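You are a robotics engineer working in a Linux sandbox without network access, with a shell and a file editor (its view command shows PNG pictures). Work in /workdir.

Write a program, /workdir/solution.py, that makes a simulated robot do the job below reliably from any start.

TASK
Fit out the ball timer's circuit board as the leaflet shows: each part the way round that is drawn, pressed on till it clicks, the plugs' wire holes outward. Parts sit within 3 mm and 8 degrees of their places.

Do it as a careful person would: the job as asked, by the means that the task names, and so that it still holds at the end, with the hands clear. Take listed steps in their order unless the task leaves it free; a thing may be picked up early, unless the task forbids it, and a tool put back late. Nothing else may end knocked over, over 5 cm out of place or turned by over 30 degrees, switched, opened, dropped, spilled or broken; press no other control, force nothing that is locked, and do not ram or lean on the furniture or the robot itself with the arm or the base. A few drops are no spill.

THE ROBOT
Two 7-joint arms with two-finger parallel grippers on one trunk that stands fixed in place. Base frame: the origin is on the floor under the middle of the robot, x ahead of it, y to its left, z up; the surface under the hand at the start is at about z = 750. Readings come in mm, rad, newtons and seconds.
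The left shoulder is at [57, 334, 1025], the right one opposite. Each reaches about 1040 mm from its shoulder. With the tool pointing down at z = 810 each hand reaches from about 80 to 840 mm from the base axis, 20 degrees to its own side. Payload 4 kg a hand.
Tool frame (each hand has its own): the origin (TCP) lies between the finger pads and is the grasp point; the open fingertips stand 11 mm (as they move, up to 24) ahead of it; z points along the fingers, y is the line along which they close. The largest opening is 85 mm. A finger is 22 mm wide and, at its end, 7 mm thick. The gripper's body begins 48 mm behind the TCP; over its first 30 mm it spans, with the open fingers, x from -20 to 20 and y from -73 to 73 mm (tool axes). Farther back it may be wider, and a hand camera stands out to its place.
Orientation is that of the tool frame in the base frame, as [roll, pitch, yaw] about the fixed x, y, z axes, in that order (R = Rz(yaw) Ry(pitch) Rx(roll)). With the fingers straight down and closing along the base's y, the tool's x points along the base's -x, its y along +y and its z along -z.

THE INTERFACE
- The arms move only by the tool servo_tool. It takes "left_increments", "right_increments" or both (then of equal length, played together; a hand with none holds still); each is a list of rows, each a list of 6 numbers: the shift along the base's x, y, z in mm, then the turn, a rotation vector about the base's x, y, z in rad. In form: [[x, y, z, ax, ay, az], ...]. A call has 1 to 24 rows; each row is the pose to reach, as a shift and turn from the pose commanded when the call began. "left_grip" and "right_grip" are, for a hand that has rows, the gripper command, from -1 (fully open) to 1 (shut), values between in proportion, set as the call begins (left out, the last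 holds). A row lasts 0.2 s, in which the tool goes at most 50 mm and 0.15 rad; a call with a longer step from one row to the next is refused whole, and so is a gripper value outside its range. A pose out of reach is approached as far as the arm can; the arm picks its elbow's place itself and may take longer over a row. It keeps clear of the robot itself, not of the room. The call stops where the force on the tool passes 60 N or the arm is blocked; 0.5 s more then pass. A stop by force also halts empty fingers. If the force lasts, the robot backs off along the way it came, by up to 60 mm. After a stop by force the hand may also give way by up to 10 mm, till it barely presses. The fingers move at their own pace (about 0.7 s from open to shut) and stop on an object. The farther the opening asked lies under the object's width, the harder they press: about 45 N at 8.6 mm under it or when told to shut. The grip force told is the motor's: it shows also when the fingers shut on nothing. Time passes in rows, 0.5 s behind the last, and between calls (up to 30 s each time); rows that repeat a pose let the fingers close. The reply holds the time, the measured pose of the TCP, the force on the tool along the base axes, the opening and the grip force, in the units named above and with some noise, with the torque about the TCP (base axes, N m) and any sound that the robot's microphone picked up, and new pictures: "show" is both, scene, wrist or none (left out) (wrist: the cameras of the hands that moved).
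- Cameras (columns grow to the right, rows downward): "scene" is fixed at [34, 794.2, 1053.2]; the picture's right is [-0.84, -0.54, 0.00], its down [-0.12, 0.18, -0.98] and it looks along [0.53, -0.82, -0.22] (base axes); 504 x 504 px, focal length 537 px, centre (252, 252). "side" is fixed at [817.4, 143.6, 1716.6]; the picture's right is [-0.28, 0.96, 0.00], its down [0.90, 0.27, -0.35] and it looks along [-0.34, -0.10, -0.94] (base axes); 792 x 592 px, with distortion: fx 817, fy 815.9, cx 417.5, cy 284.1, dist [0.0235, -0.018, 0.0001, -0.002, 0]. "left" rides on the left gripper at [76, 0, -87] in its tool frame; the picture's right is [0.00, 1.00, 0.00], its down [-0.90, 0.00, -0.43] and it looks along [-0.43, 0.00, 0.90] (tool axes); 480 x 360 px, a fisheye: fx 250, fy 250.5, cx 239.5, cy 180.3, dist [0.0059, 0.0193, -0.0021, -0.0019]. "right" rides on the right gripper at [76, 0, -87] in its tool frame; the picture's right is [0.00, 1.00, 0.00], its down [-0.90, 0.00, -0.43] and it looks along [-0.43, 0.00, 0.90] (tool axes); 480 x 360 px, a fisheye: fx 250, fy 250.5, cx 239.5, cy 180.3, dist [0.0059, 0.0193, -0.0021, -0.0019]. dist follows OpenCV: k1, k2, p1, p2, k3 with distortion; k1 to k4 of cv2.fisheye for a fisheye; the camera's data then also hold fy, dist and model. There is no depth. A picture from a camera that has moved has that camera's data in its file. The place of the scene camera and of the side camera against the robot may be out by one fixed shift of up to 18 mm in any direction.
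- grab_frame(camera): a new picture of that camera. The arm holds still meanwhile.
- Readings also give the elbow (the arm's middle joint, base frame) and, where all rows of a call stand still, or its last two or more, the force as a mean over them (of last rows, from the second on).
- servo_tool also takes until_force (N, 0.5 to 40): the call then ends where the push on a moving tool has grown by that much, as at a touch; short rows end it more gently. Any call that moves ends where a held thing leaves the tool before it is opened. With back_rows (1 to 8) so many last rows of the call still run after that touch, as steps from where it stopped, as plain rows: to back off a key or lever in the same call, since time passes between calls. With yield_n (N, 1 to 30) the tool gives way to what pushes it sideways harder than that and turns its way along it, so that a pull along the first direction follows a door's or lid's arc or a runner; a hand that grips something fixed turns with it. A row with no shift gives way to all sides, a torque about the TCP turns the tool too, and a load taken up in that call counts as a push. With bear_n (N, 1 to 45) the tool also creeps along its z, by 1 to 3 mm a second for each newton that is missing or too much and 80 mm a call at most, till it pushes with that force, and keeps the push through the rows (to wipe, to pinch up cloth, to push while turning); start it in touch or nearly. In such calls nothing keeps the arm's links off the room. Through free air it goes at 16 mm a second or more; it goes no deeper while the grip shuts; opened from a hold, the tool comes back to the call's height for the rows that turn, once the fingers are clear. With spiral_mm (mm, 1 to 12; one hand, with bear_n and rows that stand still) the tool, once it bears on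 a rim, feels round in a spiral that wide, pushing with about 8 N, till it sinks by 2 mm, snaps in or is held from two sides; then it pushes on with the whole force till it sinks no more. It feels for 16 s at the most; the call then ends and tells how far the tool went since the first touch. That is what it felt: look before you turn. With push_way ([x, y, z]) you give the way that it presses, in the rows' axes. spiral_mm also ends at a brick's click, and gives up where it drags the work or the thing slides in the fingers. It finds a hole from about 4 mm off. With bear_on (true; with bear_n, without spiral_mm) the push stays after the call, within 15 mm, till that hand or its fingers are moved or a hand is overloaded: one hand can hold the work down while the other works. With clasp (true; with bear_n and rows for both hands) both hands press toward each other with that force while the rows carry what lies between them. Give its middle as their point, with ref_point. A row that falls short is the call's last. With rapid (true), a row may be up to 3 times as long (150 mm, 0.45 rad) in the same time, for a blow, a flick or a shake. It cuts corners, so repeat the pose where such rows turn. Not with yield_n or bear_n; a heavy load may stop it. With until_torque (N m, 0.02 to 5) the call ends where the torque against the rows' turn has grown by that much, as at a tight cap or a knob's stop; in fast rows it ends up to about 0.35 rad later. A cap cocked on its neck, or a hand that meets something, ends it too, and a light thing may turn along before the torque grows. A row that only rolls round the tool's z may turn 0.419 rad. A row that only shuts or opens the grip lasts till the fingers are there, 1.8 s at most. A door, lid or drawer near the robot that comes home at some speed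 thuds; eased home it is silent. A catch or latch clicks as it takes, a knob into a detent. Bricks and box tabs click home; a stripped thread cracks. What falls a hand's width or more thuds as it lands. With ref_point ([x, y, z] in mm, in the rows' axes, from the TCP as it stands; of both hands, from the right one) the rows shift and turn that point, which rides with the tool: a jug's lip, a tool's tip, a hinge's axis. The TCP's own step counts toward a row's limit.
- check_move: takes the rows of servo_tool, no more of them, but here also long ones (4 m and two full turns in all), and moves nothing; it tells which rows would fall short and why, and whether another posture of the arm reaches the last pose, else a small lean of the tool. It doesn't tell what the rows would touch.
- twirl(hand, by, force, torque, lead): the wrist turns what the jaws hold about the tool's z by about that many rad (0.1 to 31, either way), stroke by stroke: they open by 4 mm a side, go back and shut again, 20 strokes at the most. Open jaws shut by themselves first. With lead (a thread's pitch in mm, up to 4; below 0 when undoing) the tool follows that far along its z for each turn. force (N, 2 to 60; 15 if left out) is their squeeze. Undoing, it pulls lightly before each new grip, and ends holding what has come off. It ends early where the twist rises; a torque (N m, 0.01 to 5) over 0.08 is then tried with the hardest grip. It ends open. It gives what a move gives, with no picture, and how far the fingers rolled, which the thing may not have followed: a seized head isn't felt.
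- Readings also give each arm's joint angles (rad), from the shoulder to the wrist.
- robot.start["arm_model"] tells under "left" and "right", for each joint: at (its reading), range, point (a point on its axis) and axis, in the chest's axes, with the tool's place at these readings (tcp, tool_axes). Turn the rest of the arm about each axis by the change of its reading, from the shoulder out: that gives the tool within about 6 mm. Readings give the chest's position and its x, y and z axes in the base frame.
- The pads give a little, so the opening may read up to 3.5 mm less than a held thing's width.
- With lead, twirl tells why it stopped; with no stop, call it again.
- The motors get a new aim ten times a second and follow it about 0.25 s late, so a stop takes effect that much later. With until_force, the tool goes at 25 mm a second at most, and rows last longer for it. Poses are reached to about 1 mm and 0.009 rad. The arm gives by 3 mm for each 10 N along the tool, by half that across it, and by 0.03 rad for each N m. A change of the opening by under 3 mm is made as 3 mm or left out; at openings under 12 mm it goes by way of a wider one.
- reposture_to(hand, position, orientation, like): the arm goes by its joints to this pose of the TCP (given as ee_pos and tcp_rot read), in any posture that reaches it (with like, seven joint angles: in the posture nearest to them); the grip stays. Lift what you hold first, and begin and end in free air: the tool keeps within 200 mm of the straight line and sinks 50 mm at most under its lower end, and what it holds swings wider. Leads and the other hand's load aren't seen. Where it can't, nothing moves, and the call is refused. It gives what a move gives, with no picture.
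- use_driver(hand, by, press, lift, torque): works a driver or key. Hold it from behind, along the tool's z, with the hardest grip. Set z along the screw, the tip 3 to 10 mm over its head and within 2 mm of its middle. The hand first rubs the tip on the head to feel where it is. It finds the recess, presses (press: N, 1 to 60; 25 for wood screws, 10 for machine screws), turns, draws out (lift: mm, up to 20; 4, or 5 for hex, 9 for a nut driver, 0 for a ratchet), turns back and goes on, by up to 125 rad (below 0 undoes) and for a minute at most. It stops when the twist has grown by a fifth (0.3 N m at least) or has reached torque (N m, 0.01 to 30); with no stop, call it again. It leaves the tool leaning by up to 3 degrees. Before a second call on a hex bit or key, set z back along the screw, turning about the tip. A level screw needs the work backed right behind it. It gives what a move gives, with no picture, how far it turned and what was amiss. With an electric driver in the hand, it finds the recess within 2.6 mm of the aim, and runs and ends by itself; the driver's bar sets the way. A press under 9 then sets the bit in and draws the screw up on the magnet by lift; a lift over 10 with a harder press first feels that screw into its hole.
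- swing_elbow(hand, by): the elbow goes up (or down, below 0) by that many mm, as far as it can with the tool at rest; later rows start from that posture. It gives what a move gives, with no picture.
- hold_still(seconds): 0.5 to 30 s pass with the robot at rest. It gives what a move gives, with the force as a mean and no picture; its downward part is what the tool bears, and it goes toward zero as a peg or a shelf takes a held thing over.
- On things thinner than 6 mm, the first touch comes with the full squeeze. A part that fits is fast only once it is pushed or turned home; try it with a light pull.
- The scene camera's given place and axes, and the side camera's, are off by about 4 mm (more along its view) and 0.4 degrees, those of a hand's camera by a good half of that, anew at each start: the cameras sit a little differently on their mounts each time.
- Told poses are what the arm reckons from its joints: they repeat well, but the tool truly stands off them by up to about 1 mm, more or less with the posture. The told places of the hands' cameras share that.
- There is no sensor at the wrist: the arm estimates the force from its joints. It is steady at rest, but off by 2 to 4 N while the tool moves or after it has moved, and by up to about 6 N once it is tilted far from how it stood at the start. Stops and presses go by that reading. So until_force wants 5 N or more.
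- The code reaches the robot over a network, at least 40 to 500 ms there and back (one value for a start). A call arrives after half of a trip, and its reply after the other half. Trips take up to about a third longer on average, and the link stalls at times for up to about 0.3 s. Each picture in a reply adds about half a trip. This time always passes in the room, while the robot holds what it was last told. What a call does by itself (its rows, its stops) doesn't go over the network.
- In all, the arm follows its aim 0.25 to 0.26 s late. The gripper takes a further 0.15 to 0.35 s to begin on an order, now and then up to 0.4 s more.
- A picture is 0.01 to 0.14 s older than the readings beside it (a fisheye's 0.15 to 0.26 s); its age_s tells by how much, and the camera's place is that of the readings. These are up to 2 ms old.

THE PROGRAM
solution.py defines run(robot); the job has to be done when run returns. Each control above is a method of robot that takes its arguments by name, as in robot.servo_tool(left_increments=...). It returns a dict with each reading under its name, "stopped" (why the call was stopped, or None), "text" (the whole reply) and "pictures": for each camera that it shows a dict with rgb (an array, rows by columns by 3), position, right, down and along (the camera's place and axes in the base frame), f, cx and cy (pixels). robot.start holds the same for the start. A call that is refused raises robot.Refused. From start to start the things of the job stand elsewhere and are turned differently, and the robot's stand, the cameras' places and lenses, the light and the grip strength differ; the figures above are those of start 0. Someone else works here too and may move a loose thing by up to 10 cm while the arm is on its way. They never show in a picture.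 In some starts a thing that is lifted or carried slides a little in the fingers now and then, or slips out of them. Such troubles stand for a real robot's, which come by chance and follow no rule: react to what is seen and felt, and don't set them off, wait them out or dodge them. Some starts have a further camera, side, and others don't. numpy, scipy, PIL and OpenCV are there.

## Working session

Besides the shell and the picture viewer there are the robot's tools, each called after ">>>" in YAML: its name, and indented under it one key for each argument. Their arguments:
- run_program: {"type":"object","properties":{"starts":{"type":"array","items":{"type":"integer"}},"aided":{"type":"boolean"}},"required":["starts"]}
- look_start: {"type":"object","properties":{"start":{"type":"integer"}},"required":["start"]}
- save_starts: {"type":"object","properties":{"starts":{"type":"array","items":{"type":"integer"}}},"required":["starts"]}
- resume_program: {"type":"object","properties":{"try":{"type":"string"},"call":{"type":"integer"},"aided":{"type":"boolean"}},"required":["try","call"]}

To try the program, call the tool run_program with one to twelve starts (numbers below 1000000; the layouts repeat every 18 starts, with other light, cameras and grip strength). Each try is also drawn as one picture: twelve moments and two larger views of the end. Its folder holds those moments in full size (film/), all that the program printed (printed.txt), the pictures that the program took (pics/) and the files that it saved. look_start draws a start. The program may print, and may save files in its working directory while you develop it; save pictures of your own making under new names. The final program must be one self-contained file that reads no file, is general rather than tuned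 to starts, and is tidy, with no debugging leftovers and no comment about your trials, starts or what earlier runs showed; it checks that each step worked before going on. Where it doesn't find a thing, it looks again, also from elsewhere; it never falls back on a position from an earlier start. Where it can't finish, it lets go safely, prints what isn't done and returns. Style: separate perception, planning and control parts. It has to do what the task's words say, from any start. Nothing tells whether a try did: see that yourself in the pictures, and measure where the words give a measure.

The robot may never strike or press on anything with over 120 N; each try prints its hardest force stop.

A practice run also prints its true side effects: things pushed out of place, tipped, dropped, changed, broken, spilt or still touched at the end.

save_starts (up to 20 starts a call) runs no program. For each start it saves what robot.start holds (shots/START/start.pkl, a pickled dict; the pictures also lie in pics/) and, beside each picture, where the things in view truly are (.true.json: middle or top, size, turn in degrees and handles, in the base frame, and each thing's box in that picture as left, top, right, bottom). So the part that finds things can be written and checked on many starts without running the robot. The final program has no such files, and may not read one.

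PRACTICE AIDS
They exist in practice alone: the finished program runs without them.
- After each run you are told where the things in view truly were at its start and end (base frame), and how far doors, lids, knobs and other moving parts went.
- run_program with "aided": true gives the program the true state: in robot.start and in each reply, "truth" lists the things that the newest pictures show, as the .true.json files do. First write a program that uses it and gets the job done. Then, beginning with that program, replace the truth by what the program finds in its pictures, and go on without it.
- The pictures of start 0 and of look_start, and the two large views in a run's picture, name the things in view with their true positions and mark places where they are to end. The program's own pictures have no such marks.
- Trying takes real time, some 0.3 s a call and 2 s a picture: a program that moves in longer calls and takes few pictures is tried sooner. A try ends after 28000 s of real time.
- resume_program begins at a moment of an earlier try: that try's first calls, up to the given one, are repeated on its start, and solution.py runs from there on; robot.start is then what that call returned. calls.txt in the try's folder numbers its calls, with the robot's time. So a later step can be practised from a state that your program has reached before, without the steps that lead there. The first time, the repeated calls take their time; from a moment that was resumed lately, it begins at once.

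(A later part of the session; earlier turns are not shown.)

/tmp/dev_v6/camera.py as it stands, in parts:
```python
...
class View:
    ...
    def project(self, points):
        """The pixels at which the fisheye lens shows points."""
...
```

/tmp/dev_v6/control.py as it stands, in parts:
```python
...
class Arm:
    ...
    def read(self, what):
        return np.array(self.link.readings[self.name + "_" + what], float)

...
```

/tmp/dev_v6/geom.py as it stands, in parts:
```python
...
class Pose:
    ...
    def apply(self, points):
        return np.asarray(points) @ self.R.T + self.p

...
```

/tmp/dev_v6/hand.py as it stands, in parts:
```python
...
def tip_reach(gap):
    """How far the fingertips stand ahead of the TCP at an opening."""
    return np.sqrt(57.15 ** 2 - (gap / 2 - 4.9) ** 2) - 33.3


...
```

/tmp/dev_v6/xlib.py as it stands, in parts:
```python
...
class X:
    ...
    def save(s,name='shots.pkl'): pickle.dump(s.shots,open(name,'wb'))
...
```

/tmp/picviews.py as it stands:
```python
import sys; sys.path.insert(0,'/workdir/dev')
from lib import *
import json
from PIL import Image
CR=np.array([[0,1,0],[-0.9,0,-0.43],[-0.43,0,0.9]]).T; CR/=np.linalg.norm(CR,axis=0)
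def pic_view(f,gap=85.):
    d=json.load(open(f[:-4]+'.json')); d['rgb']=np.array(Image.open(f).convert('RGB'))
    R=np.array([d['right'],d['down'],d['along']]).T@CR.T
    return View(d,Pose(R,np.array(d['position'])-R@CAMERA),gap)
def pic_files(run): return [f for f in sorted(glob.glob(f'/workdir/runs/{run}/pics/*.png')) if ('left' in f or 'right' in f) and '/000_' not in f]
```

```bash
cd /workdir; cat > /tmp/t9.py <<'E'
exec(open('/tmp/picviews.py').read())
import os
for run in sorted(d for d in os.listdir('/workdir/runs') if d[:3] in ('036','037')):
    calls=[l.split() for l in open(f'/workdir/runs/{run}/calls.txt') if l[0].isdigit()]
    G=[(int(c[0]),float(c[1])) for c in calls if c[3]=='grab_frame']
    F=pic_files(run); assert len(F)==len(G)
    V=[pic_view(f) for f in F]
    def shut(v):
        # the open fingertips are dark at fixed pixels; with the fingers shut those pixels show the room
        tip=[v.project(v.tool.apply([0,s*(42.5+3),tip_reach(85.)-8])) for s in (1,-1)]
        vals=[v.rgb[int(p[1])-1:int(p[1])+2,int(p[0])-1:int(p[0])+2].mean((0,1)) for p in tip]
        return max(np.ptp(x) for x in vals)
    out=[]; seats=0
    for k in range(9,len(G)-1):
        n=G[k+1][0]-G[k][0]; v,w=V[k],V[k+1]
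        out.append(str(n))
    print(run[4:],' '.join(out))
E
python3 /tmp/t9.py
```

```text
start1024 3 7 8 12 3 4 7 16 3 3 8 12 3 5 8 14 3 6 15 3 5 8 11 3 6 18 3 4 8 11 3 4 9 26 5 5 9 12 3 4 8 11 3 5 9 13 3 4 8 13 3 3 7 16 3 3 3
start1033 3 4 7 14 3 5 8 13 3 4 7 12 3 4 7 15 3 3 16 3 4 17 3 6 8 12 3 4 16 3 4 16 3 3 7 13 3 3 7 14 3 3 7 12 3 4 8 14 3 3 8 15 3 4 8 12 3 3 9 13 3 3 3
start1034 6 16 3 8 7 12 3 3 9 13 3 3 9 3 4 7 13 3 2 2 2 4 2 2 3 3 5 3 3 3 3 7 18 3 3 17 3 6 16 3 6 7 11 3 4 16 3 5 17 3 4 7 11 3 3 7 16 3 6 20 3 4 5 3 4 16 3 3 8 11 3 4 8 15 3 3 8 16 3 4 16 3 4 7 12 3 3 7 12 3 3 3
start1035 3 3 7 12 3 5 8 14 3 3 16 3 3 7 13 3 4 8 13 3 3 17 3 7 16 3 4 7 11 3 6 16 3 7 7 15 3 3 8 12 3 4 8 11 3 4 8 11 3 3 8 13 3 4 7 12 3 4 7 13 3 3 3
start1036 3 3 7 12 3 3 8 14 3 3 10 3 3 7 13 3 4 8 18 3 3 15 3 4 8 13 3 6 16 3 6 15 5 4 7 11 3 3 8 13 3 4 9 11 3 3 8 11 3 3 9 13 3 3 12 3 4 7 13 3 3 8 14 3 3 3
start1037 3 3 18 3 4 7 18 3 3 16 3 6 7 14 3 4 7 13 3 4 7 13 3 8 16 3 4 8 15 3 3 16 3 6 17 3 4 7 15 3 4 7 12 3 4 10 13 3 5 8 11 3 4 8 13 3 4 7 13 3 4 8 12 3 3
start1038 3 3 7 13 3 4 7 14 3 3 7 14 3 4 7 14 3 4 15 3 4 8 15 3 6 18 3 5 8 11 3 4 8 12 3 5 9 12 3 3 8 11 3 4 7 11 3 4 8 16 3 4 4 3 4 4 15 3 4 7 15 3 3 3
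start1039 3 3 7 14 3 4 9 12 3 5 8 13 3 3 11 3 3 5 3 4 5 21 3 5 5 3 4 3 18 3 3 8 18 3 4 19 3 6 16 3 4 9 13 3 3 14 4 4 15 3 5 9 11 3 5 7 12 3 3 7 12 3 3 8 12 3 4 9 16 6 4 8 12 3 4 7 19 3 3 3
start1040 3 4 7 14 3 4 7 13 3 3 7 14 3 3 7 14 3 4 15 3 5 8 15 3 6 16 3 3 7 13 3 4 9 12 3 5 8 13 3 4 8 11 3 5 7 13 3 4 7 12 3 3 7 12 3 3 3
start1041 3 4 7 14 3 3 8 13 3 3 8 12 3 4 7 17 3 4 16 3 3 18 3 8 7 14 3 4 16 3 5 8 11 3 5 8 15 6 4 7 17 3 4 8 13 3 3 8 16 3 3 8 13 3 4 7 12 3 3 3
start1042 3 3 3 5 8 13 3 3 7 14 3 3 7 13 3 5 8 20 3 3 15 3 5 8 11 3 6 18 3 4 7 12 3 3 9 12 3 5 10 14 3 4 8 11 3 5 9 13 5 4 8 12 3 4 8 16 3 3 3
start1043 3 4 8 15 3 3 8 13 3 4 7 13 3 4 7 12 3 4 16 3 7 16 3 4 7 13 3 5 16 3 5 7 13 3 3 7 13 3 4 9 12 3 4 8 11 3 4 7 14 3 4 9 13 3 3 7 12 3 3 3
start1044 3 5 9 16 6 4 11 19 3 3 8 16 4 3 8 13 3 3 16 6 7 16 6 8 9 11 3 7 16 6 8 7 11 3 3 9 13 3 5 8 11 3 4 8 11 3 3 7 15 3 5 8 15 3 4 7 12 3 3 3
start1045 3 3 15 3 6 7 12 3 4 8 12 3 3 8 12 3 3 8 15 3 4 16 3 4 16 3 6 7 11 3 3 16 5 7 16 3 4 8 14 3 3 8 16 3 3 7 11 3 4 8 11 3 3 8 11 3 4 8 12 3 4 7 12 3 3 3
start1046 3 5 7 12 3 4 8 13 3 4 7 12 6 3 3 3 7 2 2 4 2 2 3 3 6 5 3 3 4 7 12 3 8 21 5 4 8 11 3 3 16 3 4 8 18 3 5 8 12 3 3 8 12 5 4 8 15 3 4 4 4 20 3 3 5 6 4 4 17 3 5 8 11 6 4 8 14 3 4 8 12 3 3 3
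start1047 3 3 7 30 3 4 11 13 3 3 7 16 3 4 7 12 3 4 16 3 4 16 3 4 7 15 3 4 16 3 7 16 3 6 8 12 3 5 8 13 3 5 9 13 3 3 7 11 3 3 7 13 3 4 16 3 4 8 18 3 4 15 3 3 7 14 3 3 3
start1048 3 3 8 15 6 4 8 12 3 3 7 12 3 3 8 17 3 4 16 3 5 8 13 3 6 16 3 4 7 17 3 4 7 12 4 5 9 12 3 4 8 11 4 4 8 16 3 3 7 12 3 4 8 13 3 3 3
start1049 3 3 7 14 3 4 8 13 3 3 9 19 3 4 7 14 3 4 19 3 5 16 3 4 9 13 3 4 16 3 7 15 3 4 7 13 3 3 8 15 3 3 9 12 3 3 8 11 3 4 7 11 3 6 7 13 3 3 7 12 3 3 3
start1050 3 4 7 15 6 4 8 13 3 3 7 12 3 3 8 16 3 4 16 3 3 16 3 5 9 13 3 3 8 16 3 3 8 12 3 4 8 12 3 3 12 3 3 5 3 8 11 3 4 7 10 3 6 8 13 3 3 8 14 3 3 3
start1051 3 4 7 14 3 5 8 13 3 4 7 12 3 4 7 14 3 4 16 3 5 16 3 7 7 11 3 4 16 3 4 16 3 3 7 13 3 3 7 16 3 5 7 11 3 3 7 15 3 3 11 3 3 3 3 6 6 7 13 3 4 7 13 3 4 8 12 3 3 3
start1052 3 18 3 8 7 13 3 3 11 3 19 3 4 7 12 3 3 7 13 3 4 7 16 3 3 15 3 4 16 3 6 7 13 5 4 16 3 7 17 3 4 7 11 3 3 7 14 3 6 20 3 3 4 6 4 16 3 3 8 12 3 3 8 13 3 4 10 13 3 4 11 3 2 2 2 4 2 2 3 3 5 3 3 3 3 16 3 4 7 14 3 3 7 12 3 3 3
start1053 3 3 3 3 2 2 2 4 2 2 3 3 3 3 6 3 4 7 13 3 4 8 14 3 3 16 3 4 7 12 3 3 8 12 3 3 17 3 7 16 3 4 7 11 3 6 16 3 3 7 15 3 3 8 12 3 3 8 11 3 4 8 11 3 3 8 16 3 4 7 13 3 3 7 12 3 3 3
start1054 3 3 7 12 3 3 8 16 3 4 7 12 3 4 3 3 3 3 4 8 15 3 3 16 3 4 7 11 3 4 16 3 4 8 11 3 5 8 12 3 3 9 12 3 3 8 11 3 3 8 15 3 3 16 3 3 7 12 3 5 8 12 3 3 3
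start1055 3 3 18 3 4 7 17 3 3 16 3 6 7 14 3 6 11 12 3 3 7 13 3 10 16 3 4 7 16 3 3 16 3 4 17 3 4 7 13 3 4 7 12 3 4 8 13 3 4 8 12 3 4 11 3 3 3 4 16 3 4 6 6 7 15 3 3 7 14 3 3 8 12 3 3
```

```bash
cd /workdir; cat > /tmp/t10.py <<'E'
exec(open('/tmp/picviews.py').read())
import os
from PIL import ImageDraw
items=[]
for run in sorted(d for d in os.listdir('/workdir/runs') if d[:3] in ('036','037')):
    calls=[l.split() for l in open(f'/workdir/runs/{run}/calls.txt') if l[0].isdigit()]
    T={int(c[0]):float(c[1]) for c in calls}
    G=[int(c[0]) for c in calls if c[3]=='grab_frame']; F=pic_files(run)
    for k in range(9,len(G)-2):
        n,m=G[k+1]-G[k],G[k+2]-G[k+1]
        d=np.diff([T[G[k]+j] for j in range(6)]) if n>=6 else None
        if d is not None and d[1]>1.9 and d.max()<3.2 and n<15 and m<8:
            items.append((run,k,n,m,F)); print(run[4:],k,n,m,d.round(1))
W=6
S=Image.new('RGB',(W*256,((len(items)*3+W-1)//W)*192))
i=0
for run,k,n,m,F in items:
    for j in (0,1,2):
        im=Image.open(F[k+j]).convert('RGB').crop((80,30,400,270)).resize((256,192),Image.LANCZOS)
        ImageDraw.Draw(im).text((4,4),f'{run[-4:]} #{k+j}'+(' pick' if j==0 else ''),fill=(255,255,0))
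        S.paste(im,((i%W)*256,(i//W)*192)); i+=1
S.save('/tmp/sheet10.png'); print(S.size)
E
python3 /tmp/t10.py
```

```text
start1034 21 9 3 [1.9 2.3 1.9 1.9 1.6]
start1036 19 10 3 [1.7 2.  1.8 1.1 1.5]
start1039 23 11 3 [1.9 2.3 1.9 1.5 1.7]
start1039 54 14 4 [2.1 2.3 1.9 1.3 1.7]
start1050 49 12 3 [1.9 2.1 2.1 1.5 1.7]
start1051 59 11 3 [1.7 2.1 2.  1.3 1.6]
start1052 17 11 3 [1.3 2.  2.1 1.7 1.5]
start1052 79 11 3 [1.7 2.  1.8 1.2 1.5]
start1055 62 11 3 [1.9 2.1 2.1 1.5 1.7]
(1536, 960)
```

View /tmp/sheet10.png

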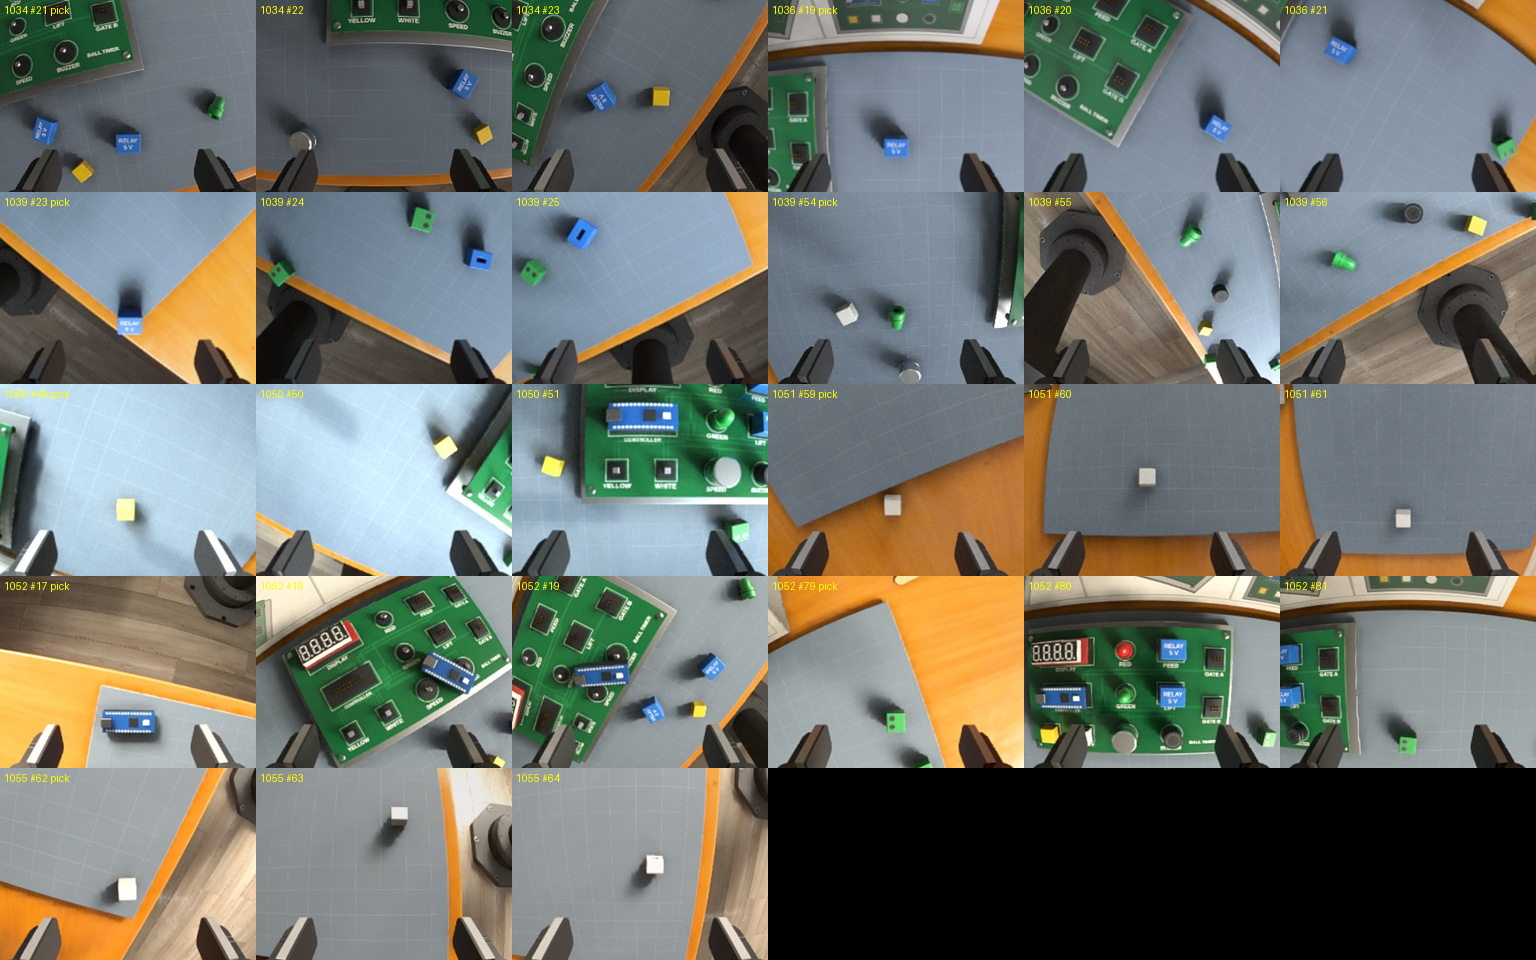

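```bash
cd /workdir; cmp solution.py dev/final_v3.txt && cmp solution.py runs/037_start1055/solution.py && cmp solution.py runs/036_start1024/solution.py && echo "same file"; cat runs/03[67]_*/printed.txt | sort | uniq -c
```

```text
same file
     24 All parts are fitted.
```

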